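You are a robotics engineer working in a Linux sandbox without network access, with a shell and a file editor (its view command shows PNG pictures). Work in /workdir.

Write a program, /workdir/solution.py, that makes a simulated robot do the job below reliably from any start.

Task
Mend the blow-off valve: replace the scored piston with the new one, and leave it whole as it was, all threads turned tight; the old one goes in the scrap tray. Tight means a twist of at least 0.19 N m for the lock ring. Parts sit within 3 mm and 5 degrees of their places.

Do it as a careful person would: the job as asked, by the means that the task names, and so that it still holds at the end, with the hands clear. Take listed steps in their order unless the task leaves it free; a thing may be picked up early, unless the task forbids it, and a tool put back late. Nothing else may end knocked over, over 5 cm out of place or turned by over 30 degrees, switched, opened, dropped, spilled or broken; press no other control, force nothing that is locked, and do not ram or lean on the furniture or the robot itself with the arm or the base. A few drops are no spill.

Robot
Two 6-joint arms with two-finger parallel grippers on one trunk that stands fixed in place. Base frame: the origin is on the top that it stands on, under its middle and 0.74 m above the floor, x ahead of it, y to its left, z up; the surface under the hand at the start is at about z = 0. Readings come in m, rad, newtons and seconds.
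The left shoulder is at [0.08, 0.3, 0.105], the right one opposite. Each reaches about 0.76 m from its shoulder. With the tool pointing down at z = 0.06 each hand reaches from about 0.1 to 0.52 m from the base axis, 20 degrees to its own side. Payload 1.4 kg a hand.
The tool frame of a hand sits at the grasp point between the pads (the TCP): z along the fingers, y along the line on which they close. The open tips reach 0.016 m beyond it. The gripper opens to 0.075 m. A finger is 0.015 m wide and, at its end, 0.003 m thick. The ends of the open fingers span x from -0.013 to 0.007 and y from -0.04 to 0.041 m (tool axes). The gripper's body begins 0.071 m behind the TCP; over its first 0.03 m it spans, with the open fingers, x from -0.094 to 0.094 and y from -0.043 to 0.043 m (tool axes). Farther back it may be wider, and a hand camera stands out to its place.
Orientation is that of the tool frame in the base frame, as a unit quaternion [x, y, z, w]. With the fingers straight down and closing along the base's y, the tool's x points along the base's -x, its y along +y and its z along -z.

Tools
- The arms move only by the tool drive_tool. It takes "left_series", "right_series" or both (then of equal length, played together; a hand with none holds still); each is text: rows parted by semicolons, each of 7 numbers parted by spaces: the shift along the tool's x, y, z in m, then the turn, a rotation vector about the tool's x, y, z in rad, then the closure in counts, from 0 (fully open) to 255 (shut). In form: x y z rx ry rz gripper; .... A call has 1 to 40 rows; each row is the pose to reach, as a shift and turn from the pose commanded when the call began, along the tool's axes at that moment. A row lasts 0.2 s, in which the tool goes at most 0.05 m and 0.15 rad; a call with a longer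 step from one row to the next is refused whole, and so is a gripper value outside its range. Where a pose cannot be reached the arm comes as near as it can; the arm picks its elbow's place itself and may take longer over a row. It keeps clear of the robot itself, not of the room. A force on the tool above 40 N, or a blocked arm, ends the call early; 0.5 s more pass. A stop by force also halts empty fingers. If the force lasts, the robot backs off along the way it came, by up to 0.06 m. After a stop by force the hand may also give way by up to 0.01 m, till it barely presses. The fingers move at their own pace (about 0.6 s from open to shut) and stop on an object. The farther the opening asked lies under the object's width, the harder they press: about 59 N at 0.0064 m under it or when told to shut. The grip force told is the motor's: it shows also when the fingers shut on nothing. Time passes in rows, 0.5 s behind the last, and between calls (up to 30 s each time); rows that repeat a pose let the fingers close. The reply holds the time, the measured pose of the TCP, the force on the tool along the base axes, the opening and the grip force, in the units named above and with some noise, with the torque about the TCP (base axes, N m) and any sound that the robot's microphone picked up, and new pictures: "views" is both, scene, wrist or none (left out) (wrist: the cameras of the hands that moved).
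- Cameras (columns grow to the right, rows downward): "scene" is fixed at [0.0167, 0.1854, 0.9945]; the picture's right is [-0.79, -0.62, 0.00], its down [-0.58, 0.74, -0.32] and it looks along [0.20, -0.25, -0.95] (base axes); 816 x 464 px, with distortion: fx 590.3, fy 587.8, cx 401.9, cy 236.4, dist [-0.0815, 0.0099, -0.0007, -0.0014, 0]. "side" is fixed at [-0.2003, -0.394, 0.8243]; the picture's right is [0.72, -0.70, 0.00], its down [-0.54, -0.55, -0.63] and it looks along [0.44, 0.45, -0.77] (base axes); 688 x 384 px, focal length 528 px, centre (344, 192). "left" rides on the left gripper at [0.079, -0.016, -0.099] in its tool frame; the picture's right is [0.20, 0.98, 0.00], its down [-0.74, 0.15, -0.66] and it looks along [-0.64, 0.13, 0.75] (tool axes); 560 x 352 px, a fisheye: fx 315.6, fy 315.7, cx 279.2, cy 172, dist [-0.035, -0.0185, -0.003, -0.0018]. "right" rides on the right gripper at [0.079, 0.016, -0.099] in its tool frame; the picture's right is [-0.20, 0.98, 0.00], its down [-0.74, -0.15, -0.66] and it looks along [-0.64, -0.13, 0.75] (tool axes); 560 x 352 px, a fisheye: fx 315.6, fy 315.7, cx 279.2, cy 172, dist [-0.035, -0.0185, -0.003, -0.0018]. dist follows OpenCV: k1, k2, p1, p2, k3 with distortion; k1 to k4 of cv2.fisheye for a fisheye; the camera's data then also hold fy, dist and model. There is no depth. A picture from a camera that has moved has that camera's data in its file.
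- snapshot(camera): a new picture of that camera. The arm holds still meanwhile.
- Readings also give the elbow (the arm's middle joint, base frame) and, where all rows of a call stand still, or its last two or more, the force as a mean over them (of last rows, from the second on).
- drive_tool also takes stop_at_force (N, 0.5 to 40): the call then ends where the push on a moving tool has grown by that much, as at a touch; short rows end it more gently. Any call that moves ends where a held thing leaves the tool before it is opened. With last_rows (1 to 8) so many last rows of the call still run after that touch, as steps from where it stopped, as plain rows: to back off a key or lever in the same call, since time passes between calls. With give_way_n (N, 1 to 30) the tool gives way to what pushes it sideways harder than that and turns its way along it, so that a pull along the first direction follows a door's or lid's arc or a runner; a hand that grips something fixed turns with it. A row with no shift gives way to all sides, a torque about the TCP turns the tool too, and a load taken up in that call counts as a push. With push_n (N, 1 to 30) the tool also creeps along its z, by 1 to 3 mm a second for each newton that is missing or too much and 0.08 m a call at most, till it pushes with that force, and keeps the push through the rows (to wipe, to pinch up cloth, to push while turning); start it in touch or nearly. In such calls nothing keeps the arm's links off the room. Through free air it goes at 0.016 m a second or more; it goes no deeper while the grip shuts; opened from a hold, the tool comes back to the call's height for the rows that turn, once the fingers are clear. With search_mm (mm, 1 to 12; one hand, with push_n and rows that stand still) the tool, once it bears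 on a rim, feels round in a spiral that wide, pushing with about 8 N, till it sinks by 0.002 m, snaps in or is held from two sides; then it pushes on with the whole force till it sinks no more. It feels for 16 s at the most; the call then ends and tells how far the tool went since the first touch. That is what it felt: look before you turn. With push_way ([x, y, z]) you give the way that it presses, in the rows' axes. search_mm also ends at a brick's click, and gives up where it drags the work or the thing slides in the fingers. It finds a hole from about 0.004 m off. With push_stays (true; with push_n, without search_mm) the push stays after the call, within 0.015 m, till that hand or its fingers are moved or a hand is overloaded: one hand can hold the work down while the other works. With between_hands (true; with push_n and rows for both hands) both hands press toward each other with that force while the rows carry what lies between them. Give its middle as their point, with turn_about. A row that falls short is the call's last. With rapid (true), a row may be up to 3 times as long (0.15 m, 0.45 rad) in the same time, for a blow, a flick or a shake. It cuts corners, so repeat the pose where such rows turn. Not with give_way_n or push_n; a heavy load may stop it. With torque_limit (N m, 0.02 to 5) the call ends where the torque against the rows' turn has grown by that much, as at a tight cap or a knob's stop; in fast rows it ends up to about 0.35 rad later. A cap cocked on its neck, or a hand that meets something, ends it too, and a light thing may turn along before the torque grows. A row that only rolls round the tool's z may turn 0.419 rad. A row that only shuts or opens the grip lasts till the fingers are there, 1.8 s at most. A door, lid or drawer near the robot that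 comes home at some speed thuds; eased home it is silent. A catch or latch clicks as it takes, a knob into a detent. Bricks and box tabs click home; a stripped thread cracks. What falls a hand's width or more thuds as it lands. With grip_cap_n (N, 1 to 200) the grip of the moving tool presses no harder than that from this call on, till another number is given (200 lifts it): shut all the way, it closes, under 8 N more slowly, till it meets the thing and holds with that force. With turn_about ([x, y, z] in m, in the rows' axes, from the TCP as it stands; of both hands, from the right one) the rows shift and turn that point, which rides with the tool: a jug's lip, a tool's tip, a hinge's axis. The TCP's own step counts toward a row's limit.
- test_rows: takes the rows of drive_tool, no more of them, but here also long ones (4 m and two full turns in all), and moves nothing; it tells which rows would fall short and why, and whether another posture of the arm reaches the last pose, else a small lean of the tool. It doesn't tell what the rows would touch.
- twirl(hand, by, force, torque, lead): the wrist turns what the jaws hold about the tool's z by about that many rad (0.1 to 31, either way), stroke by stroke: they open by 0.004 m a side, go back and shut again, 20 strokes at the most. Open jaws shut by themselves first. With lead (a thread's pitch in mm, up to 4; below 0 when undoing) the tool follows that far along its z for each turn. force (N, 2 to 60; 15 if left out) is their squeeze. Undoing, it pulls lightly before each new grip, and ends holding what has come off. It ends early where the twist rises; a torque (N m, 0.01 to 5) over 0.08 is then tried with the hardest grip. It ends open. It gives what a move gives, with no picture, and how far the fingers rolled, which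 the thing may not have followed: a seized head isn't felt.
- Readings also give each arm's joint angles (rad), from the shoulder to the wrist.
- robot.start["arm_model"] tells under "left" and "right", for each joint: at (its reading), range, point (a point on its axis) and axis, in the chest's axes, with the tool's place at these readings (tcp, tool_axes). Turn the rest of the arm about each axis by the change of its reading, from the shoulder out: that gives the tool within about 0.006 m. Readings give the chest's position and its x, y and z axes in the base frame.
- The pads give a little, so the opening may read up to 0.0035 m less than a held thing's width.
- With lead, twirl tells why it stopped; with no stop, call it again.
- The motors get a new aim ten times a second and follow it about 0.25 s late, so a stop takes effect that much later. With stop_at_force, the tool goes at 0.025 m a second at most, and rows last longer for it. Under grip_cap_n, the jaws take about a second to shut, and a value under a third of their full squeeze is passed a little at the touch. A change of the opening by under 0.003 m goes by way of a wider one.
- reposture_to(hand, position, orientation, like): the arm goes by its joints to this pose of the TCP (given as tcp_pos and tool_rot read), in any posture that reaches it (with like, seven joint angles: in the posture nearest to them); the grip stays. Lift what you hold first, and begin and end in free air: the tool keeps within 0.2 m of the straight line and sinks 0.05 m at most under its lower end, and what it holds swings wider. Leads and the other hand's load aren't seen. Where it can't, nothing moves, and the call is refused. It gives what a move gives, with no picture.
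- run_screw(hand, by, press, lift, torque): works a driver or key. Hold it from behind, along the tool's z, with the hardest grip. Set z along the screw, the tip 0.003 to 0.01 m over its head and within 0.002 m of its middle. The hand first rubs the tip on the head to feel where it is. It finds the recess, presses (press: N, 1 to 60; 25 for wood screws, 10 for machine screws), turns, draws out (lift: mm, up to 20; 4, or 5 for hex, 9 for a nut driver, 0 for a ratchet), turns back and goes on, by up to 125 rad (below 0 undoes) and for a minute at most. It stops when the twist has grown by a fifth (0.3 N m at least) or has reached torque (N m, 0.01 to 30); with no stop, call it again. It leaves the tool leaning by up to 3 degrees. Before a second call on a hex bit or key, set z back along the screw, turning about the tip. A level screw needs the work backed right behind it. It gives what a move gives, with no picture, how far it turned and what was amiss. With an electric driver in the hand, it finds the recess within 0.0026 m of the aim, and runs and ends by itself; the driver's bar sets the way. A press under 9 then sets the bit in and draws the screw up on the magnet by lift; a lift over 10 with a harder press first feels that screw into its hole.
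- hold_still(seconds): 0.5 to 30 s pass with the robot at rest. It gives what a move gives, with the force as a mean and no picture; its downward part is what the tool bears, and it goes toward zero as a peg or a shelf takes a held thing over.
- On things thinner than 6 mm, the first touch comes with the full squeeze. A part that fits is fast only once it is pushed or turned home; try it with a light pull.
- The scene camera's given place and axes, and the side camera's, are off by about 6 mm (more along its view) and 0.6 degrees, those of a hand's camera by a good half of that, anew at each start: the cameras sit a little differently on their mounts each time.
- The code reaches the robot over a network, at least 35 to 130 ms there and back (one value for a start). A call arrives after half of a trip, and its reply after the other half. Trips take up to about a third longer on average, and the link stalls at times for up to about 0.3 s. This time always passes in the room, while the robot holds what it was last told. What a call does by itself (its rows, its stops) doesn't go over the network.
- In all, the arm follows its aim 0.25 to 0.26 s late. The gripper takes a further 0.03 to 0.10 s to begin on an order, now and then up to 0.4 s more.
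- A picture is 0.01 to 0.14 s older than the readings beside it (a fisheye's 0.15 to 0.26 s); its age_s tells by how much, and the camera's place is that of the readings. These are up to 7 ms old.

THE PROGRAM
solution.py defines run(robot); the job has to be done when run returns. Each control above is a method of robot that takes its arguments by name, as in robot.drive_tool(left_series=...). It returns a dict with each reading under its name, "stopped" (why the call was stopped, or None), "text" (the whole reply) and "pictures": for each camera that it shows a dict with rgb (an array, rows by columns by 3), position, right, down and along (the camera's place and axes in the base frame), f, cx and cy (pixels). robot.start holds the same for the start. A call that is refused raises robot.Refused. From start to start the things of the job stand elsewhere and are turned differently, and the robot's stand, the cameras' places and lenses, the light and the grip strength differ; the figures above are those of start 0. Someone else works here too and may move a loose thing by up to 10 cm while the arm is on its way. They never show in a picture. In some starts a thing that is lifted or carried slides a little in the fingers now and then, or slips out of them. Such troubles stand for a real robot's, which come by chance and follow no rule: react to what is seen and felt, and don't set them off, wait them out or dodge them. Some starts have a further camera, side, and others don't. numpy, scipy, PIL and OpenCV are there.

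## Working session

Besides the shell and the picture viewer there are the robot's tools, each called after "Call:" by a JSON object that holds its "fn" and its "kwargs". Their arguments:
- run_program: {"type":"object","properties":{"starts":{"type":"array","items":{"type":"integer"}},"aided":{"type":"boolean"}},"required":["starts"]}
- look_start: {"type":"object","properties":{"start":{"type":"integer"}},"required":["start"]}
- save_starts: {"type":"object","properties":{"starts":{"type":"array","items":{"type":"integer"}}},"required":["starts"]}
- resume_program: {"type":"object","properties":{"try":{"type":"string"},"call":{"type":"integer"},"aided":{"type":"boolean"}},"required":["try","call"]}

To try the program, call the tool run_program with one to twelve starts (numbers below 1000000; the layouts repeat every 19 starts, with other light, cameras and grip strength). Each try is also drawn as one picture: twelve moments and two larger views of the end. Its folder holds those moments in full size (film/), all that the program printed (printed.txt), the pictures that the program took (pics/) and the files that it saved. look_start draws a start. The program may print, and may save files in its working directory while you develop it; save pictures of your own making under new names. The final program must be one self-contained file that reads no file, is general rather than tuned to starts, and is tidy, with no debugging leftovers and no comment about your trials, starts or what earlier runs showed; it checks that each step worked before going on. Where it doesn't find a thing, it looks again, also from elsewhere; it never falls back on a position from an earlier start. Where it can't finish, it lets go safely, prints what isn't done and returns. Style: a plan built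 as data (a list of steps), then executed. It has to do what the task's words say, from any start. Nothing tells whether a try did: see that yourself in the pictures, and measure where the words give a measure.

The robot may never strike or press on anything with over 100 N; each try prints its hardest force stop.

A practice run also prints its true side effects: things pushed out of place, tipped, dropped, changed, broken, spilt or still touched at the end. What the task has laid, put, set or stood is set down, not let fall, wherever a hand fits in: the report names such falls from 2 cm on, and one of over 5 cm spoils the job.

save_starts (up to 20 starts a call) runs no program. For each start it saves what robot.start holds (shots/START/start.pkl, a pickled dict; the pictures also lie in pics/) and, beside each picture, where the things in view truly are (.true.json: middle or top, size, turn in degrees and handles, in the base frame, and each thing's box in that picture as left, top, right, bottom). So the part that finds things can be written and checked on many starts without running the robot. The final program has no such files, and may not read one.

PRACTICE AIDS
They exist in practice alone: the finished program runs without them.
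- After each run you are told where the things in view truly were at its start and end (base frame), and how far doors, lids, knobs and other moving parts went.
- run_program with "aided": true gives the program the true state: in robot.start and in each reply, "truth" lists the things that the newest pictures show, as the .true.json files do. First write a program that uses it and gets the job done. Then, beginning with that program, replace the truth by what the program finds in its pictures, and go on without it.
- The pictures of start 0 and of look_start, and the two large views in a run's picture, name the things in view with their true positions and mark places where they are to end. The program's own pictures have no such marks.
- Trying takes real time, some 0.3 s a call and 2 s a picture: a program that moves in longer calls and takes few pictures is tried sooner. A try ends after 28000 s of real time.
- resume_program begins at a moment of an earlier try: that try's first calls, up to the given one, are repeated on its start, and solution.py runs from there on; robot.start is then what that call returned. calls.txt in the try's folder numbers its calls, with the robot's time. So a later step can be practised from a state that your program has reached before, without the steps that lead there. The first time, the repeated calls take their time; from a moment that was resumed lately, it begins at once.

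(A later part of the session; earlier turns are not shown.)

```bash
cd /workdir && cat src/d_hand.py
```

```text
# ---------------------------------------------------------------- one arm with its hand

OPEN = 0.075
BENT_ELBOW = 0.46
# Outlines of the finger next to the camera and of the other one: x, outward from the pad, z (mm).
FINGERS = np.array([
    [[5.3, 24.8, -51.0], [5.45, 7.66, -10.2], [5.4, 2.7, 17.66], [4.84, 0, 16.74], [-11.45, 0, 11.25], [-31.67, 0, -26.58]],
    [[5.88, 24.41, -51.22], [6.17, 7.1, -10.61], [6.3, 2.2, 16.12], [5.26, 0, 16.4], [-6.63, 0, 15.95], [-33.95, 0, -20.16]],
])


class Chain:
    """Forward and inverse kinematics from the robot's arm model."""

    def __init__(self, model, chest):
        used = norm(model["axis"], axis=1) > 0.5
        self.used = used
        self.rest = np.array(model["at"])[used]
        self.low, self.high = np.array(model["range"])[used].T
        self.low[2] = BENT_ELBOW
        self.points = carry(chest, np.array(model["point"])[used])
        self.axes = np.array(model["axis"])[used] @ chest[:3, :3].T
        self.axes /= norm(self.axes, axis=1, keepdims=True)
        self.tool = chest @ pose(model["tcp"], Rotation.from_matrix(np.array(model["tool_axes"]).T).as_matrix())

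    def forward(self, q):
        """The tool's pose and its Jacobian."""
        T, axes, points = np.eye(4), [], []
        for angle, axis, point in zip(q - self.rest, self.axes, self.points):
            axes.append(T[:3, :3] @ axis)
            points.append(carry(T, point))
            R = turn(angle * axis)
            T = T @ pose(point - R @ point, R)
        T = T @ self.tool
        return T, np.c_[np.cross(axes, T[:3, 3] - np.array(points)), axes].T

    def inverse(self, target):
        """Joint angles for a pose, their limits ignored; None where it is out of reach."""
        q = self.rest.copy()
        offset = target[:2, 3] - self.points[0, :2]
        bearing = np.arctan2(offset[1], offset[0])
        q[0] = bearing * self.axes[0, 2]
        q[5] = wrap(yaw_of(target) - bearing) * self.axes[5, 2]
        for _ in range(40):
            T, J = self.forward(q)
            miss = gap(target, T)
            if norm(miss) < 1e-5:
                return q
            step = np.linalg.solve(J.T @ J + 1e-5 * np.eye(6), J.T @ miss)
            q = q + step * min(1, 0.4 / abs(step).max())
        return None


class Hand:
    """Moves in true poses. What the motors read is corrected by joint offsets and a shift,
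    both learnt from the camera's fixes on the valve, and by what the last fix left over."""

    OFFSET_SPREAD = np.r_[np.array([2, 0.4, 0.4, 3.5, 2.5, 2.5]) * DEG, 0.025, 0.025, 0.015]
    JIGGLE = np.array([1, 1, -1, 1, 1, -1]) * 0.001
    MOST_SAG = np.array([0.003, 0.003, 0.006, 0.01, 0.01, 0.01])
    FIX_SPREAD = np.r_[np.array([0.7, 0.7, 0.7]) * MM, np.array([0.2, 0.2, 0.25]) * DEG]

    def __init__(self, link, name):
        self.link, self.name = link, name
        self.side = 1 if name == "left" else -1
        state = link.state
        chest = pose(state["chest position"], np.array(state["chest axes"]).T)
        self.chain = Chain(state["arm_model"][name], chest)
        self.base = self.chain.points[0] * [1, 1, 0]
        self.mount = inv(self.read()) @ View(state["pictures"][name]).T
        self.closure, self.aim, self.sag = 0, self.read(), np.zeros(6)
        self.offsets, self.leftover = np.zeros(9), np.zeros(6)
        self.information = np.diag(self.OFFSET_SPREAD ** -2)
        self.evidence = np.zeros(9)
        self._learn(self.read(), np.array([0.012, 0.012, 0.006, 1, 1, 1]))

    # ---- readings

    def reading(self, key):
        return self.link.state[f"{self.name}_{key}"]

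    @property
    def width(self):
        return self.reading("width")

    @property
    def empty(self):
        return self.closure < 255 or self.width < 0.003

    @property
    def joints(self):
        return np.array(self.reading("joint angles"))[self.chain.used]

    def read(self):
        return pose(self.reading("tcp_pos"), Rotation.from_quat(self.reading("tool_rot")).as_matrix())

    def _modelled(self):
        q = self.joints
        bend = self.chain.forward(q + self.offsets[:6])[0] @ inv(self.chain.forward(q)[0])
        return shifted(bend @ self.read(), self.offsets[6:])

    @property
    def T(self):
        """Where the tool truly is, as far as is known."""
        return nudge(self._modelled(), self.leftover)

    def _learn(self, true, spread):
        H = np.c_[self.chain.forward(self.joints + self.offsets[:6])[1], np.eye(6)[:, :3]]
        seen = gap(true, self._modelled()) + H @ self.offsets
        self.information += H.T / spread ** 2 @ H
        self.evidence += H.T / spread ** 2 @ seen
        self.offsets = np.linalg.solve(self.information, self.evidence)

    def fix(self, true, spread=0.0):
        self._learn(true, np.hypot(self.FIX_SPREAD, spread))
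        self.leftover = gap(true, self._modelled())

    def joints_for(self, target):
        q = self.chain.inverse(shifted(nudge(target, -self.leftover), -self.offsets[6:]))
        return None if q is None else q - self.offsets[:6]

    def slack(self, q):
        """How far (rad) each joint may still go, both as it reads and as it truly stands."""
        if q is None:
            return np.full(6, -0.1)
        both = np.array([q, q + self.offsets[:6]])
        return np.minimum(both - self.chain.low, self.chain.high - both).min(0) - 0.04

    def radius(self, T):
        return norm(T[:2, 3] - self.base[:2])

    def bearing(self, point):
        return np.arctan2(point[1] - self.base[1], point[0] - self.base[0])

    def hull(self, opening):
        """Points on the outside of the hand, in its tool frame."""
        half = opening / MM / 2
        fingers = [[x, side * y, z] for z, back, thick in ((16, -8, 3), (0, -20, 6), (-20, -35, 12), (-40, -60, 21), (-65, -94, 28))
                   for x in np.linspace(6, back, 4) for y in (half, half + thick) for side in (1, -1)]
        body = [[x, y, z] for x in (6, -44, -94) for y in (-45, 0, 45) for z in (-71, -100)]
        wrist = [[r * np.cos(a) - 44, r * np.sin(a), z] for r, z in ((35, -140), (70, -200), (70, -240)) for a in np.arange(8) * np.pi / 4]
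        camera = [[x, y * self.side, z] for x in (60, 97) for y in (-34, -16, 3) for z in (-85, -120)]
        return np.array(fingers + body + wrist + camera) * MM

    # ---- camera

    def _finger(self, which, outline):
        sign = (1 - 2 * which) * -self.side
        outline = np.array(outline) * MM
        return outline * [1, sign, 1] + [0, sign * self.width / 2, 0]

    def find_mount(self):
        """Finds where the camera sits on the hand from the outlines of the open fingers."""
        view = self.link.picture(self.name).placed(self.mount)
        edges = [line(a, b, count, 0.12) for which in (0, 1)
                 for points in [self._finger(which, FINGERS[which])]
                 for a, b, count in zip(points, points[1:], (14, 8, 2, 4, 20))]
        P, D = np.vstack([e[0] for e in edges]), np.vstack([e[1] for e in edges])
        start = search_edges(view, P, D, 24, zooms=(0.94, 0.97, 1, 1.03, 1.06))
        start = pose(carry(start, P.mean(0)) - P.mean(0))
        T, support, _ = fit_edges(view, lambda T: (carry(T, P), D @ T[:3, :3].T), start, np.eye(4),
                                  [0.004] * 3 + [0.2 * DEG] * 3, blurs=(5, 3, 2, 1.2, 0.7, 0.5))
        if support > 0.6:
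            self.mount = inv(T) @ self.mount
        return support > 0.6

    def look(self):
        view = self.link.picture(self.name).placed(self.mount)
        covered = np.zeros(view.hidden.shape, np.uint8)
        for which, finger in enumerate(FINGERS):
            for inner in [*finger[4:], [-58, 0, -70]], [[6, 0, -70]]:
                points = self._finger(which, [[6, 28, -75], [6, 27, -56], *finger[:4], *inner, [6, 0, -85]])
                border = np.vstack([line(a, b, 5, 0)[0] for a, b in zip(points, np.roll(points, -1, 0))])
                cv2.fillPoly(covered, [np.round(view.project(border)).astype(np.int32)], 1)
        covered[int(view.project([0.03, 0, -0.062])[1]):] = 1
        view.hidden = cv2.dilate(covered, np.ones((7, 7), np.uint8)) > 0
        return view.placed(self.T @ self.mount)

    # ---- motion

    def _series(self, poses):
        rows = [" ".join(f"{x:.5f}" for x in gap(T, np.eye(4))) + f" {self.closure}" for T in poses]
        return {f"{self.name}_series": ";".join(rows)}

    def reaches(self, target):
        """Whether the robot lets the hand go to a pose, and a little nearer its base, without meeting itself."""
        if self.radius(target) > 0.18:
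            return True
        bearing = self.bearing(target[:3, 3])
        way = [downward(self.base + 0.22 * heading(a) + 0.12 * UP, a) for a in np.linspace(self.bearing(self.aim[:3, 3]), bearing, 4)]
        way += [shifted(target, step * heading(bearing)) for step in (0.07, -0.008)]
        return "fall short" not in self.link.call("test_rows", **self._series([inv(self.aim) @ self._as_read(T) for T in way]))["text"]

    def rows(self, poses, **options):
        """Plays poses given relative to the present command."""
        reply = self.link.call("drive_tool", **self._series(poses), **options)
        stop = reply["stopped"] or "out of reach" in reply["text"] and f"the {self.name} hand fell short"
        self.aim = self.read() if stop else self.aim @ poses[-1]
        if stop:
            raise Mishap(stop)
        if self.closure == 255 and self.empty:
            raise Mishap("the fingers have shut on nothing")

    def _as_read(self, target):
        """The pose to command for a true one. Where wrist or elbow go no farther, the hand goes
        lower if it is close to the arm's base; else its tips swing outward."""
        outward = np.cross(heading(self.bearing(target[:3, 3])), UP)
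        relief = np.r_[0, 0, -0.25, 0, 0, 0] if self.radius(target) < 0.16 else np.r_[0, 0, 0, outward]
        for _ in range(25):
            q = self.joints_for(target)
            lack = -self.slack(q)[2:4].min()
            if lack <= 0:
                return nudge(self.chain.forward(q)[0], self.sag)
            target = nudge(target, min(lack + 0.003, 0.05) * relief)
        raise Mishap(f"the {self.name} hand cannot reach {np.round(target[:3, 3], 2)}")

    def follow(self, targets, step=0.025, jiggle=False):
        """Commands a line through true poses, on from the last command. A jiggle at its end
        shakes the joints out of their friction, so that they land where they are told."""
        path = [self.aim]
        for target in targets:
            start, way = path[-1], gap(self._as_read(target), path[-1])
            count = int(max(1, np.ceil(norm(way[:3]) / step), np.ceil(norm(way[3:]) / 0.14)))
            path += [nudge(start, way * (i + 1) / count) for i in range(count)]
        end = path[-1]
        if jiggle:
            q = self.chain.inverse(end)
            path += [self.chain.forward(q + swing * self.JIGGLE)[0] for swing in (16, -12, 8, -4)]
        path = path[1:] + [end]
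        for first in range(0, len(path), 40):
            self.rows([inv(self.aim) @ T for T in path[first:first + 40]])

    def settle(self, *targets, within=1.5 * MM, **options):
        """Lands on the last target, in free air. What the arm sags under its command is made up for."""
        for _ in range(3):
            self.follow(targets, jiggle=True, **options)
            targets, miss = targets[-1:], gap(targets[-1], self.T)
            self.sag = np.clip(0.2 * self.sag + 0.8 * gap(self.aim, self.read()), -self.MOST_SAG, self.MOST_SAG)
            if norm(miss[:2]) < within and abs(miss[2]) < 1.5 * within:
                return True
        return False

    def jaws(self, width, **options):
        self.closure = int(np.clip(round(255 * (1 - width / OPEN)), 0, 255))
        self.rows([np.eye(4)], **options)


class Link:
    """The robot, with its newest readings."""

    def __init__(self, robot):
        self.robot, self.state = robot, dict(robot.start)

    def call(self, name, **arguments):
        try:
            reply = getattr(self.robot, name)(**arguments)
        except self.robot.Refused as refusal:
            raise Mishap(str(refusal))
        self.state.update({key: value for key, value in reply.items() if key != "pictures"})
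        return reply

    def picture(self, camera):
        return View(self.call("snapshot", camera=camera)["pictures"][camera])
```

```bash
cd /workdir && cat src/f_job.py
```

```text
# ---------------------------------------------------------------- the job

CRUISE = 0.155
SWING = 1.4                 # half a stroke on the lock ring
SQUEEZE = 35
INSET = 0.0015              # a part is gripped this far toward the broad side of the fingers
RISING, TIGHT, AT_STOP = 0.22, 0.3, 0.55        # twist as read, with the joints' friction in it (N m)
LEANS = (0, -0.15, 0.3, 0.55)
FAIR = 0.3

Stance = namedtuple("Stance", "score yaw lean")


def gripping(part, point, yaw, lean=0.0):
    """The hand's pose for gripping a part that stands on a point."""
    return downward(point + part.grip * UP - INSET * heading(yaw), yaw, lean)


def opening(part):
    return min(OPEN, part.width + 0.022)


class Job:
    def __init__(self, robot):
        self.link = Link(robot)
        self.hands = [Hand(self.link, name) for name in ("left", "right")]
        self.bench = Bench([hand.base for hand in self.hands])
        self.hand = self.main = self.held = self.hold = self.gripped = None
        self.trained = set()

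    # ---- getting about

    def travel(self, target, but=()):
        """Up to the cruising height, round the arm's base by the clearest arc, and down to the target."""
        hand = self.hand
        height = max(CRUISE, self.bench.top + 0.012 + (self.hold[2, 3] if self.held else 0))

        def polar(T):
            bearing = hand.bearing(T[:3, 3])
            return np.array([hand.radius(T), bearing, wrap(yaw_of(T) - bearing)])

        def arc(limit):
            a, b = polar(hand.T), polar(target)
            corners = [a, np.r_[np.clip(a[0], 0.17, limit), a[1:]], np.r_[np.clip(b[0], 0.17, limit), b[1:]], b]
            steps = [p + (q - p) * t for p, q in zip(corners, corners[1:])
                     for t in np.linspace(0, 1, 1 + int(np.ceil(abs((q - p) / [0.03, 0.1, 0.14]).max())))[1:]]
            return [downward(hand.base + r * heading(bearing) + height * UP, bearing + roll) for r, bearing, roll in [a, *steps]]

        path = max((arc(limit) for limit in (1, 0.32, 0.28, 0.24, 0.2)),
                   key=lambda path: min(self.bench.clearance(hand.hull(hand.width), path, but), 0.02))
        hand.settle(*path, target, within=0.004)

    def rise(self, z):
        self.hand.follow([at_height(self.hand.T, z)], step=0.012)

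    def park(self):
        hand = self.hand
        if hand is not None:
            self.travel(downward(hand.base + 0.24 * heading(1.2 * hand.side) + CRUISE * UP, 1.2 * hand.side))
            self.hand = None

    def switch(self, hand):
        if hand is not self.hand:
            self.park()
            self.hand = hand

    def use(self, hand):
        self.switch(hand)
        if hand.name not in self.trained:
            self.train()

    def stance(self, hand, part, point, lifts, but, leans=(0,)):
        """The best way for a hand to grip a part over a point. Its score is 1 at most; below 0 it cannot be done."""
        bearing, hull, best = hand.bearing(point), hand.hull(opening(part)), Stance(-99.0, 0.0, 0.0)
        for lean in leans:
            for roll in sorted(np.linspace(-1.8, 1.8, 13), key=abs):
                cost = 0.1 * abs(roll) + (0.15 + 0.3 * abs(lean)) * (lean != leans[0])
                if best.score < 1 - cost:
                    poses = [gripping(part, point + z * UP, bearing + roll, lean) for z in lifts]
                    room = self.bench.clearance(hull, poses, but) / 0.02
                    slack = hand.slack(hand.joints_for(poses[0])).min() / 0.1
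                    score = min(1, room, slack) - cost
                    if score > best.score:
                        best = max(best, Stance(score if score < 0 or hand.reaches(poses[0]) else -1.0, bearing + roll, lean))
        return best

    def stance_at_valve(self, hand, part):
        return self.stance(hand, part, self.bench.axis, (part.home, part.gates[0]), ["valve"])

    def stance_at(self, hand, part, point, but=(), leans=(0,)):
        return self.stance(hand, part, point, (0, 0.03), [part, *but], leans)

    def best_hand(self, part, point, but=()):
        """The hand that does best both at the valve and at a point, and how well."""
        scores = [min(self.stance_at_valve(hand, part).score, self.stance_at(hand, part, point, but).score) for hand in self.hands]
        return max(zip(self.hands, scores), key=lambda pair: pair[1] + 0.2 * (pair[0] is self.hand))

    def free_spot(self, part, hands):
        """The place nearest the valve where the part can stand and these hands can get at it."""
        bench = self.bench
        grid = np.array([[x, y, 0] for x in np.arange(0.08, 0.45, 0.015) for y in np.arange(-0.55, 0.55, 0.015)])
        room = np.min([block.distance(grid) for block in bench.obstacles([part])], 0) - part.radius
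        cost = norm(grid - bench.axis, axis=1) + 6 * np.maximum(0.05 - room, 0)
        for hand in hands:
            cost += 4 * np.maximum(abs(norm(grid - hand.base, axis=1) - 0.26) - 0.08, 0)
        order = [i for i in np.argsort(cost) if room[i] > 0.02][:40]
        for least in 0.85, 0.5, 0.1:
            for i in order:
                if all(self.stance_at(hand, part, grid[i], leans=[self.lean * (hand is self.hand)]).score > least for hand in hands):
                    return grid[i]
        raise Trouble(f"there is no room for the {part.name}")

    # ---- seeing

    def views(self):
        """Pictures of the bench: from the fixed cameras, then from the hands all round their reach."""
        self.park()
        for camera in "scene", "side", "scene":
            if camera in self.link.state["pictures"]:
                yield self.link.picture(camera)
        for hand in self.hands:
            self.switch(hand)
            for bearing, roll in (0.6, 0), (0, 0), (-0.6, 0), (-1.2, 0), (-1.0, -0.9), (-0.2, -1.5), (-0.8, 1.5):
                self.travel(downward(hand.base + 0.2 * heading(bearing * hand.side) + CRUISE * UP, (bearing + roll) * hand.side))
                yield hand.look()

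    def search(self, name, find):
        for view in self.views():
            found = find(view)
            if found is not None:
                return found
        raise Trouble(f"the {name} is nowhere to be seen")

    def locate(self, part):
        """Finds a part that is not in the fingers: in its place on the valve, or on the table."""
        bench = self.bench
        bench.loose.pop(part, None)
        if part in bench.stack or self.hand is not None and norm(self.hand.T[:2, 3] - bench.axis[:2]) < 0.06:
            self.use(self.main)
            self.travel(downward(bench.axis + CRUISE * UP, self.stance_at_valve(self.hand, part).yaw), ["valve"])
            view = self.look()
            bench.stack = [other for other in bench.stack if other is not part]
            if self.lift_of(part, view) is not None:
                bench.stack.append(part)
                return
        bench.loose[part] = self.search(part.name, lambda view: find_part(view, part, bench.open_ground, bench.bodies()))

    def train(self):
        """Learns where a hand truly is by looking at the valve from several sides."""
        hand, point = self.hand, self.bench.axis
        bearing, mounted, fixes = hand.bearing(point), False, 0
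        hand.jaws(OPEN)
        for back, roll, z in (0.08, 0, 0.155), (0.075, 0.9, 0.14), (0.075, -0.9, 0.14), (0.05, 0, 0.155):
            target = downward(point - back * heading(bearing + roll) + z * UP, bearing + roll)
            if fixes and self.bench.clearance(hand.hull(OPEN), [target]) < 0.015:
                continue
            self.travel(target)
            mounted = mounted or hand.find_mount()
            fixes += self.look(wide=not fixes, must=False) is not None
        if not fixes:
            raise Mishap(f"the {hand.name} hand's camera does not find the valve")
        self.trained.add(hand.name)

    def look(self, wide=False, must=True):
        """A hand's picture at the valve; it corrects the hand's pose and that of what it holds."""
        hand, bench = self.hand, self.bench
        for wide in wide, True:
            view = hand.look()
            others = bench.bodies()
            if self.held:
                self.check_hold(view)
                others.append((self.held.shape, hand.T @ self.hold))
            if wide:
                T, support, _ = fit_shape(view, WHOLE if RING in bench.stack else BODY, bench.valve, [0.02] * 3 + [0.1] * 3,
                                          others, reach=70, turns=(-0.07, 0, 0.07), zooms=(0.92, 1, 1.08))
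            else:
                T, support, _ = fit_shape(view, BODY, bench.valve, [0.003] * 3 + [0.01] * 3, others, reach=10)
            if support > 0.5:
                hand.fix(bench.valve @ inv(T) @ hand.T)
                return view.placed(hand.T @ hand.mount)
        if must:
            raise Mishap("the valve is not where it should be")
        return None

    def check_hold(self, view):
        """The first picture of a grip tells how far ahead the part sits, later ones whether it has slid."""
        hand, first = self.hand, self.gripped is None
        others = [(shape, inv(hand.T) @ T) for shape, T in [(BODY, self.bench.valve), *self.bench.bodies()]]
        spread = [0.003, 0.001, 0.001, 0.01, 0.02, 1e-3] if first else [0.0012, 0.001, 0.003, 0.01, 0.03, 1e-3]
        T, support = find_hold(view.placed(hand.mount), self.held, self.hold if first else self.gripped, spread, others)
        if support > 0.4:
            self.hold = T
        if first or norm(gap(self.hold, self.gripped)[:3]) > 0.004:
            self.gripped = self.hold

    @property
    def lean(self):
        """How far the fingers lean against what they hold."""
        return np.arctan2(self.hold[2, 0], -self.hold[2, 2]) if self.held else 0.0

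    @property
    def slid(self):
        return self.hold[2, 3] - self.held.grip > 0.005 or abs(self.lean) > 5 * DEG

    def lift_of(self, part, view):
        """How far above its place on the valve a part is seen to sit; None if it does not sit there."""
        bench = self.bench
        others = [(BODY, bench.valve), *bench.bodies(but=part)]
        T, support, _ = max((fit_shape(view, part.shape, bench.on_valve(part, lift), [0.001, 0.001, 0.003, 0.03, 0.03, 1e-3], others)
                             for lift in (0, 0.004)), key=lambda fit: fit[1])
        miss = gap(T, bench.on_valve(part))
        if support > 0.5 and norm(miss[:2]) < 0.003 and tilt_of(T) < 4 * DEG and -0.004 < miss[2] < part.rest + 0.003:
            return miss[2]
        return None

    def check_tray(self, view):
        part = self.held or OLD_PISTON
        T = self.hand.T @ self.hold if self.held else self.bench.loose[part]
        tray, support, _ = fit_shape(view, TRAY, self.bench.tray, [0.01, 0.01, 0.003, 0.01, 0.01, 0.05], [(part.shape, T)], reach=30)
        if support < 0.55 or norm(tray[:2, 3] - T[:2, 3]) > 0.025:
            self.bench.tray = None
            raise Mishap("the scrap tray is not where it should be")

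    def line_up(self, target, within):
        """Brings the hand to a pose at the valve, by sight. `target` gives the pose after each look."""
        for _ in range(3):
            self.hand.settle(target(), within=1.5 * within, step=0.012)
            self.look()
            miss = gap(target(), self.hand.T)
            if norm(miss[:2]) < within and abs(miss[2]) < 2 * within:
                break

    # ---- gripping and letting go

    def grip(self, part, T):
        """Shuts the fingers on a part that stands at T."""
        hand = self.hand
        hand.jaws(0, grip_cap_n=SQUEEZE)
        if not -0.004 < hand.width - part.width < 0.002:
            raise Mishap(f"the fingers did not close on the {part.name}")
        self.held, self.hold, self.gripped = part, inv(hand.T) @ T, None
        self.hold = pose(self.hold[:3, 3] * [1, 0, 1], turn([0, self.lean, 0]) @ UPRIGHT)

    def release(self):
        part, self.held = self.held, None
        self.hand.jaws(opening(part))

    def placing(self, point, yaw):
        """The hand's pose that stands the held part upright on a point."""
        return pose(point, turn(yaw * UP)) @ inv(self.hold)

    def touch_down(self, target):
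        """Lowers the hand to the target, or as far as it takes for what it holds to bear on something.
        The soft arm presses by a few newtons only. Returns how far above the target the hand has stopped."""
        hand, floor = self.hand, target[2, 3] - 0.005
        for _ in range(14):
            z = hand.T[2, 3]
            goal = max(z - 0.011, min(floor, z - 0.005))
            hand.follow([at_height(target, goal)], step=0.004, jiggle=True)
            if hand.T[2, 3] > goal + 0.003 and z - hand.T[2, 3] < (0.001 if hand.T[2, 3] > target[2, 3] + 0.002 else 1):
                break
        return hand.T[2, 3] - target[2, 3]

    def ease(self, target):
        """Takes the push off, so that the hand stays where it is when it lets go."""
        self.hand.follow([at_height(target, self.hand.T[2, 3] - 0.001)])

    # ---- at the table

    def pick_up(self, part, hand, leans=(0,)):
        self.use(hand)
        bench = self.bench
        point = bench.loose[part][:3, 3]
        _, yaw, lean = self.stance_at(hand, part, point, leans=leans)
        self.travel(gripping(part, point, yaw, max(lean, 0)) @ pose([0.014, 0, part.grip - 0.11]))
        hand.jaws(opening(part))
        hover = part.height + 0.025 - part.grip
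        for _ in range(6):
            point = find_again(hand.look(), part, point, bench.bodies(but=part))[:3, 3]
            miss = gap(gripping(part, point, yaw, lean), hand.T)
            if norm(miss[:3]) < 0.002:
                break
            if norm(miss[:2]) > 0.005:
                self.rise(max(hand.T[2, 3], part.grip + hover))
            hand.settle(gripping(part, point + hover * (norm(miss[:2]) > 0.005) * UP, yaw, lean), step=0.012)
        self.grip(part, pose(point))
        del bench.loose[part]
        self.check_hold(hand.look())
        self.rise(hand.T[2, 3] + 0.025)

    def set_down(self, point, in_tray=False):
        hand, part, bench = self.hand, self.held, self.bench
        but = ["tray"] * in_tray
        yaw = self.stance_at(hand, part, point, but, [self.lean]).yaw
        self.travel(self.placing(point + 0.04 * UP, yaw), but)
        view = hand.look()
        self.check_hold(view)
        if in_tray:
            self.check_tray(view)
        hand.follow([self.placing(point + 0.006 * UP, yaw)], step=0.008)
        if self.touch_down(self.placing(point, yaw)) > 0.008:
            self.check_hold(hand.look())
            if self.touch_down(self.placing(point, yaw)) > 0.008:
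                raise Mishap(f"something is in the way of the {part.name}")
        self.ease(self.placing(point, yaw))
        bench.loose[part] = pose((hand.T @ self.hold)[:3, 3])
        self.release()
        self.rise(max(0.1, point[2] + part.height + 0.04))
        view = hand.look()
        bench.loose[part] = find_again(view, part, bench.loose[part][:3, 3], bench.bodies(but=part))
        if in_tray:
            self.check_tray(view)

    # ---- at the valve

    def take_off(self, part, hand):
        self.use(hand)
        bench = self.bench
        yaw = hand.bearing(bench.axis) - SWING if part is RING else self.stance_at_valve(hand, part).yaw
        self.travel(gripping(part, bench.axis + (part.gates[0] + 0.005) * UP, yaw), ["valve"])
        hand.jaws(opening(part))
        view = self.look()
        if part is RING:
            self.unscrew(part, self.ring_lift(view))
        else:
            self.line_up(lambda: gripping(part, bench.axis + part.home * UP, yaw), 0.0012)
            self.grip(part, bench.on_valve(part))
        bench.stack.remove(part)
        self.look()
        yaw = yaw_of(hand.T)
        hand.follow([self.placing(bench.axis + (part.gates[0] + 0.008) * UP, yaw)], step=0.005)
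        self.look()
        if self.slid:
            self.lower_in(part, yaw)
            raise Mishap(f"the {part.name} slid in the fingers")

    def lower_in(self, part, yaw):
        """Lowers the held part into its place, feeling round for it if need be, and lets go."""
        hand, bench = self.hand, self.bench
        for z in part.gates:
            if z < (hand.T @ self.hold)[2, 3] + 0.004:
                self.line_up(lambda: self.placing(bench.axis + z * UP, yaw), 0.0008)
        for radius in 0, 0.002, 0.004:
            seated = self.placing(bench.axis + (part.home + part.rest) * UP, yaw)
            if radius:
                hand.follow([shifted(at_height(seated, hand.T[2, 3] - 0.005), radius * heading(a)) for a in np.arange(17) * np.pi / 8])
            self.touch_down(seated)
            self.ease(seated)
            self.look()
            if (hand.T @ self.hold)[2, 3] < part.home + part.rest + 0.0022:
                break
        else:
            raise Mishap(f"the {part.name} does not go into its place")
        self.release()
        bench.stack.append(part)
        self.rise(part.home + part.height + 0.03)
        if self.lift_of(part, self.look()) is None:
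            raise Mishap(f"the {part.name} does not sit in its place")

    def ring_lift(self, view):
        return np.clip(self.lift_of(RING, view) or 0, 0, RING.rest)

    def on_ring(self, roll, lift):
        axis = self.bench.axis
        return gripping(RING, axis + (RING.home + lift) * UP, self.hand.bearing(axis) + roll)

    def regrip_ring(self, roll, lift):
        """Swings the open hand round to a roll and grips the ring."""
        now = wrap(yaw_of(self.hand.T) - self.hand.bearing(self.bench.axis))
        if abs(now - roll) > 0.5:
            self.hand.follow([self.on_ring(r, lift + 0.002) for r in np.linspace(now, roll, 22)])
        self.line_up(lambda: self.on_ring(roll, lift), 0.0012)
        self.grip(RING, self.bench.on_valve(RING, lift))

    def unscrew(self, ring, lift):
        """Turns the ring stroke by stroke, till it comes along with a light pull."""
        hand, gain = self.hand, PITCH * SWING / np.pi
        for _ in range(16):
            self.regrip_ring(-SWING, lift)
            hand.follow([self.on_ring(SWING * (2 * t - 1), lift + gain * t) for t in np.linspace(0, 1, 22)[1:]])
            lift = min(lift + gain, ring.rest)
            low = hand.T[2, 3]
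            hand.follow([self.on_ring(SWING, lift + 0.016)], step=0.004)
            if hand.T[2, 3] - low > 0.005:
                return
            hand.follow([self.on_ring(SWING, lift)], step=0.008)
            self.release()
        raise Trouble("the lock ring does not come off")

    def tighten(self, ring, lift):
        """Turns the ring down in short steps, and shorter ones once the twist rises, till it is at its stop."""
        hand, twists = self.hand, [0.0]
        for _ in range(16):
            self.regrip_ring(SWING, lift)
            roll, floor = SWING, hand.T[2, 3] - ring.home - ring.grip - 0.003
            while roll > 0.01 - SWING:
                steps = np.array([0.07] if max(twists[-2:]) > RISING else [0.14, 0.28])
                hand.follow([self.on_ring(r, floor) for r in roll - steps])
                roll -= steps[-1]
                twists.append(hand.reading("ft_torque")[2])
                if twists[-1] > AT_STOP and twists[-2] > RISING or min(twists[-8:]) > TIGHT:
                    self.release()
                    return
            lift = max(0, lift - PITCH * SWING / np.pi)
            self.release()
        raise Mishap("the lock ring does not come tight")

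    # ---- the steps of the plan

    def survey(self, new_part):
        """Takes both arms out of the way and finds the valve, the tray, the leaflet and the new part."""
        bench = self.bench
        for hand in self.hands:
            self.hand, T = hand, hand.T
            hand.follow([shifted(T, (0.22 - hand.radius(T)) * heading(hand.bearing(T[:3, 3])) + 0.02 * UP)])
            self.park()
        for view in self.views():
            for name, find in ("valve", find_valve), ("tray", find_tray), ("leaflet", find_leaflet):
                if getattr(bench, name) is None:
                    setattr(bench, name, find(view))
            if bench.valve is not None and bench.tray is not None and (bench.leaflet is not None or view.fisheye):
                break
        else:
            raise Trouble("the valve or the scrap tray is nowhere to be seen")
        self.main = min(self.hands, key=lambda hand: norm(hand.base - bench.axis))
        self.locate(new_part)

    def lay_aside(self, part):
        if part in self.bench.stack:
            self.take_off(part, self.main)
            self.set_down(self.free_spot(part, [self.main]))

    def scrap(self, part):
        point = self.bench.tray[:3, 3] + TRAY_FLOOR * UP
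        hand, score = self.best_hand(part, point, ["tray"])
        if part in self.bench.stack and score > FAIR:
            self.take_off(part, hand)
        else:
            self.lay_aside(part)
            self.fetch(part, max(self.hands, key=lambda hand: self.stance_at(hand, part, point, ["tray"]).score))
        self.set_down(point, in_tray=True)

    def fetch(self, part, hand):
        """Picks a part up with this hand, fingers upright. If it stands badly for that, it is moved first."""
        point = self.bench.loose[part][:3, 3]
        score = self.stance_at(hand, part, point).score
        if score < FAIR:
            better, mover = max(((self.stance_at(h, part, point, leans=LEANS).score, h) for h in self.hands), key=lambda pair: pair[0])
            if better > score + 0.1:
                self.pick_up(part, mover, LEANS)
                self.set_down(self.free_spot(part, {mover, hand}))
        self.pick_up(part, hand)

    def put_on(self, part):
        bench = self.bench
        if part not in bench.stack:
            hand, score = self.best_hand(part, bench.loose[part][:3, 3])
            self.fetch(part, hand if score > FAIR else self.main)
            yaw = self.stance_at_valve(self.hand, part).yaw
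            self.travel(self.placing(bench.axis + (part.gates[0] + 0.012) * UP, yaw), ["valve"])
            self.look()
            if self.slid:
                raise Mishap(f"the {part.name} slid in the fingers")
            self.lower_in(part, yaw)

    def screw_on(self, ring):
        self.put_on(ring)
        self.use(self.main)
        self.travel(self.on_ring(SWING, 0.075), ["valve"])
        self.hand.jaws(OPEN)
        self.tighten(ring, self.ring_lift(self.look()))
        self.rise(CRUISE)
        lift = self.lift_of(ring, self.look())
        if lift is None or lift > 0.002:
            self.lay_aside(ring)
            raise Mishap("the lock ring was not home")

    def withdraw(self, _):
        self.park()

    # ---- after a mishap

    def free_hand(self):
        """Stands what the hand carries on a free spot, or else just opens it. Tells if it stood something."""
        hand = self.hand
        if self.held and self.held not in self.bench.stack and not hand.empty:
            self.rise(max(hand.T[2, 3], self.bench.top + 0.012 + self.hold[2, 3]))
            self.set_down(self.free_spot(self.held, [hand]))
            return True
        if hand is not None and hand.closure == 255:
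            self.held = None
            hand.jaws(max(hand.width + 0.015, 0.035))
        return False

    def recover(self, part):
        if self.main is not None:
            if not self.free_hand():
                self.locate(part)
            if self.bench.tray is None:
                self.bench.tray = self.search("scrap tray", find_tray)


PLAN = [
    ("survey", NEW_PISTON),
    ("lay_aside", RING),
    ("lay_aside", DOME),
    ("lay_aside", SEAT),
    ("lay_aside", SPRING),
    ("scrap", OLD_PISTON),
    ("put_on", NEW_PISTON),
    ("put_on", SPRING),
    ("put_on", SEAT),
    ("put_on", DOME),
    ("screw_on", RING),
    ("withdraw", RING),
]
ATTEMPTS = 6


def carry_out(job, action, part):
    for attempt in range(ATTEMPTS):
        try:
            if attempt:
                job.recover(part)
            return getattr(job, action)(part)
        except Mishap as mishap:
            print(f"{action} ({part.name}): {mishap}")
    raise Trouble(f"{ATTEMPTS} attempts failed")


def run(robot):
    job = Job(robot)
    for index, step in enumerate(PLAN):
        try:
            carry_out(job, *step)
        except Trouble as trouble:
            print(f"Giving up: {trouble}. Not done:", ", ".join(f"{action} ({part.name})" for action, part in PLAN[index:]))
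            for tidy in job.free_hand, job.free_hand, job.park:
                try:
                    tidy()
                except Trouble as trouble:
                    print(f"While letting go: {trouble}")
            return
    print("The valve is whole again with the new piston; the scored one is in the scrap tray.")
```

```bash
cd /workdir && cat src/a_geom.py src/c_parts.py src/e_room.py
```

```text
import copy
from collections import namedtuple

import cv2
import numpy as np
from scipy.spatial.transform import Rotation

MM = 0.001
DEG = np.pi / 180
UP = np.array([0.0, 0.0, 1.0])
UPRIGHT = np.diag([-1.0, 1.0, -1.0])
inv = np.linalg.inv
norm = np.linalg.norm


class Trouble(Exception):
    """A step did not work and cannot be made to."""


class Mishap(Trouble):
    """A step did not work, but may after a fresh look."""


# ---------------------------------------------------------------- poses (4 x 4 matrices)

def pose(p=(0, 0, 0), R=np.eye(3)):
    T = np.eye(4)
    T[:3, :3], T[:3, 3] = R, p
    return T


def turn(vector):
    return cv2.Rodrigues(np.asarray(vector, float))[0]


def carry(T, points):
    return np.asarray(points) @ T[:3, :3].T + T[:3, 3]


def nudge(T, step):
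    """T shifted by step[:3] and turned about its own origin by step[3:]."""
    return pose(T[:3, 3] + step[:3], turn(step[3:]) @ T[:3, :3])


def gap(A, B):
    """The nudge that takes B to A."""
    return np.r_[A[:3, 3] - B[:3, 3], Rotation.from_matrix(A[:3, :3] @ B[:3, :3].T).as_rotvec()]


def shifted(T, shift):
    return pose(T[:3, 3] + shift, T[:3, :3])


def at_height(T, z):
    return pose([T[0, 3], T[1, 3], z], T[:3, :3])


def heading(yaw):
    return np.array([np.cos(yaw), np.sin(yaw), 0.0])


def downward(p, yaw, lean=0.0):
    """Fingers down at p, the hand camera looking along yaw; lean swings the tips that way."""
    return pose(p, turn(yaw * UP) @ turn([0, -lean, 0]) @ UPRIGHT)


def yaw_of(T):
    return np.arctan2(-T[0, 1], T[1, 1])


def tilt_of(T):
    return np.arccos(np.clip(T[2, 2], -1, 1))


def wrap(angle):
    return (angle + np.pi) % (2 * np.pi) - np.pi


# ---------------------------------------------------------------- pictures

class View:
    """A picture with its camera; `hidden` marks the pixels that the fingers cover."""

    def __init__(self, data):
        axes = np.array([data["right"], data["down"], data["along"]], float).T
        self.T = pose(data["position"], Rotation.from_matrix(axes).as_matrix())
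        self.focal = np.array([data["f"], data.get("fy", data["f"])], float)
        self.centre = np.array([data["cx"], data["cy"]], float)
        self.fisheye = data.get("model") == "fisheye"
        self.k = np.array(data.get("dist", [0] * 5), float)
        self.rgb = np.asarray(data["rgb"])
        self.image = cv2.GaussianBlur(self.rgb.astype(np.float32), (0, 0), 0.7)
        self.size = np.array(self.rgb.shape[1::-1])
        self.hidden = np.zeros(self.rgb.shape[:2], bool)

    @property
    def eye(self):
        return self.T[:3, 3]

    def placed(self, T):
        view = copy.copy(self)
        view.T = T
        return view

    def _bend(self, t):
        k, s = self.k, t * t
        return 1 + s * (k[0] + s * (k[1] + s * (k[2] + s * k[3])))

    def _warp(self, m):
        k, x, y = self.k, m[..., 0], m[..., 1]
        s = np.minimum(x * x + y * y, 1.5)
        g = s * (k[0] + s * (k[1] + s * k[4]))
        return np.stack([x * g + 2 * k[2] * x * y + k[3] * (s + 2 * x * x),
                         y * g + 2 * k[3] * x * y + k[2] * (s + 2 * y * y)], -1)

    def project(self, points):
        q = (np.asarray(points, float) - self.eye) @ self.T[:3, :3]
        if self.fisheye:
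            r = np.hypot(q[..., 0], q[..., 1]) + 1e-12
            t = np.minimum(np.arctan2(r, q[..., 2]), 1.4)
            m = q[..., :2] * (t * self._bend(t) / r)[..., None]
        else:
            m = q[..., :2] / q[..., 2:]
            m = m + self._warp(m)
        return m * self.focal + self.centre

    def rays(self, pixels):
        m = (np.asarray(pixels, float) - self.centre) / self.focal
        if self.fisheye:
            t = d = norm(m, axis=-1, keepdims=True) + 1e-12
            for _ in range(12):
                t = np.minimum(d / self._bend(t), 1.4)
            q = np.concatenate([m * np.sin(t) / d, np.cos(t)], -1)
        else:
            n = m
            for _ in range(8):
                n = m - self._warp(n)
            q = np.concatenate([n, np.ones_like(n[..., :1])], -1)
        return q / norm(q, axis=-1, keepdims=True) @ self.T[:3, :3].T

    def on_level(self, pixels, z):
        rays = self.rays(pixels)
        return self.eye + rays * (z - self.eye[2]) / rays[..., 2:]

    def shows(self, points, margin=5):
        uv = np.round(self.project(points)).astype(int)
        inside = ((uv >= margin) & (uv < self.size - margin)).all(-1)
        uv = np.clip(uv, 0, self.size - 1)
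        return inside & ~self.hidden[uv[..., 1], uv[..., 0]]

    def sample(self, image, pixels):
        q = np.asarray(pixels, np.float32)
        return cv2.remap(image, q[..., 0], q[..., 1], cv2.INTER_CUBIC, borderMode=cv2.BORDER_REPLICATE)


# ---------------------------------------------------------------- the valve and its parts (mm)

BODY = [Slab(49.6, 64.6, 1, 9.6, 36, (9.6, 1)), Slab(24.3, 40.4, 9.6, 15.7, 18, (15.7,)), Horn(),
        *(Turned([(3.75, 9.6, 0), (3.75, 11.9, 8)], at=(41 * a, 56 * b), flank=0) for a in (1, -1) for b in (1, -1)),
        Turned([(22.3, 15.7, 30), (22.3, 49.4, 0)]),
        Turned([(22.5, 49.4, 30), (22.8, 61.5, 40)], bore=19.2, marks=[(19.2, 61.5, 40)])]
WHOLE = BODY + [Turned([(28.5, 52.5, 40), (28.5, 71.2, 40)]),
                Turned([(18.5, 71, 0), (18.5, 104.6, 36), (15, 108, 30), (3, 108, 0), (3, 119, 0)])]
TRAY = [Slab(65, 50, 29.9, 30, 30, (30,))]
TRAY_FLOOR = 0.004
PITCH = 0.0015


class Part:
    """A loose part, its origin in the middle of its underside. It is gripped `grip` above that,
    where it is `width` wide. On the valve it sits at height `home`, and on its way there it is
    lined up at each of the heights `gates`, the first of which is clear of the valve. Unscrewed,
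    it rests `rest` above its home. In a picture, at least the share `fill` of it has its tint."""

    def __init__(self, name, tint, shape, width, grip, home, gates, rest=0.0, fill=0.6):
        self.name, self.tint, self.shape, self.fill = name, tint, shape, fill
        self.width, self.grip, self.home, self.gates = width * MM, grip * MM, home * MM, np.array(gates) * MM
        self.rest = rest * MM
        self.outline = np.vstack([solid.outline[:, :2] for solid in shape])
        self.radius, self.height = self.outline.max(0)


PISTON = [Turned([(15.8, 0.5, 40), (15.8, 24.8, 0), (15.3, 25.9, 40), (7, 26, 0), (7, 28.5, 0), (5.8, 28.6, 0),
                  (5.8, 52.5, 0), (4.4, 54.3, 16)], flank=10)]
RING = Part("lock ring", "dark",
            [Turned([(28.7, 0.5, 48), (28.7, 18.8, 48)], bore=23, marks=[(23, 0.5, 36)]),
             Turned([(28.7, 15, 0), (28.7, 18.8, 0)], bore=19.2, marks=[(19.2, 18.8, 36)])],
            57, 19, 52, (124, 97), rest=5, fill=0.5)
DOME = Part("dome", "grey",
            [Turned([(18.5, 0, 0), (18.5, 6, 0), (22.7, 6, 0), (22.7, 9.2, 40), (18.4, 9.2, 30), (18.5, 48.7, 36),
                     (15, 52, 30), (3, 52, 0), (3, 63, 0)])],
            36.5, 33, 56, (105, 66), fill=0.2)
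SEAT = Part("spring seat", "red", [Turned([(8, 0, 0), (8, 3, 0), (13.7, 3.1, 40), (13.7, 14.5, 40)])],
            27.3, 19.5, 85, (92,))
SPRING = Part("spring", "yellow", [Turned([(12.2, 1, 40), (12.2, 32, 40)], bore=8.7, marks=[(8.7, 32, 30)], flank=12)],
              24.4, 28, 56, (89, 63), fill=0.45)
OLD_PISTON = Part("scored piston", "dark", PISTON, 11.3, 51, 30, (67, 60))
NEW_PISTON = Part("new piston", "yellow", PISTON, 11.3, 51, 30, (67, 60))


# ---------------------------------------------------------------- what stands where

class Block:
    """An obstacle: a box whose upright edges are rounded outward by `radius`."""

    def __init__(self, T, half, radius=0.0):
        self.inverse, self.half, self.radius = inv(T), np.array(half), radius

    def distance(self, points):
        q = abs(carry(self.inverse, points)) - self.half
        across = norm(np.maximum(q[..., :2], 0), axis=-1) + np.minimum(q[..., :2].max(-1), 0) - self.radius
        return np.hypot(np.maximum(across, 0), np.maximum(q[..., 2], 0)) + np.minimum(np.maximum(across, q[..., 2]), 0)


def post(point, radius, height):
    return Block(pose([point[0], point[1], 0]), (0, 0, height), radius)


class Bench:
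    """Where things were last seen."""

    LEAFLET_LEAN, LEAFLET_HEIGHT = 27 * DEG, 0.3

    def __init__(self, bases):
        self.bases = bases
        self.valve = self.tray = self.leaflet = None
        self.stack = [OLD_PISTON, SPRING, SEAT, DOME, RING]
        self.loose = {}

    @property
    def axis(self):
        return self.valve[:3, 3]

    @property
    def top(self):
        return max([0.062] + [part.home + part.height for part in self.stack])

    def on_valve(self, part, lift=0.0):
        return shifted(self.valve, (part.home + lift) * UP)

    def bodies(self, but=None):
        return ([(part.shape, self.on_valve(part)) for part in self.stack if part is not but]
                + [(part.shape, T) for part, T in self.loose.items() if part is not but])

    def obstacles(self, but=()):
        blocks = [post((0, 0), 0.055, 0.08), post((0, 0), 0.04, 0.6)]
        for base in self.bases:
            blocks += [post(base, 0.045, 0.15), Block(pose(base), (0.04, 0.105, 0.012))]
        if self.valve is not None:
            blocks.append(Block(self.valve, (0.05, 0.065, 0.016)))
            if "valve" not in but:
                blocks += [post(self.axis, 0.029, self.top), Block(self.valve, (0.053, 0.017, 0.05))]
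        if self.tray is not None and "tray" not in but:
            blocks.append(Block(self.tray, (0.066, 0.051, 0.03)))
        if self.leaflet is not None:
            a, b = self.leaflet
            R = turn(np.arctan2(a[0] - b[0], b[1] - a[1]) * UP) @ turn([0, self.LEAFLET_LEAN, 0])
            face = pose(np.r_[(a + b) / 2, 0], R) @ pose([0.1, 0, 0])
            blocks.append(Block(face, (0.1, norm(a - b) / 2, self.LEAFLET_HEIGHT)))
        return blocks + [post(T[:3, 3], part.radius, part.height) for part, T in self.loose.items() if part not in but]

    def open_ground(self, point):
        """Whether a point lies where the hands work and nothing known stands."""
        return (point[0] > 0.03 and min(norm(point - base) for base in self.bases) < 0.56
                and Block(self.valve, (0.05, 0.065, 0.016)).distance(point) > 0
                and all(norm(point[:2] - T[:2, 3]) > 0.022 for T in self.loose.values()))

    def clearance(self, hull, poses, but=()):
        points = np.vstack([carry(T, hull) for T in poses])
        return min(block.distance(points).min() for block in self.obstacles(but))
```

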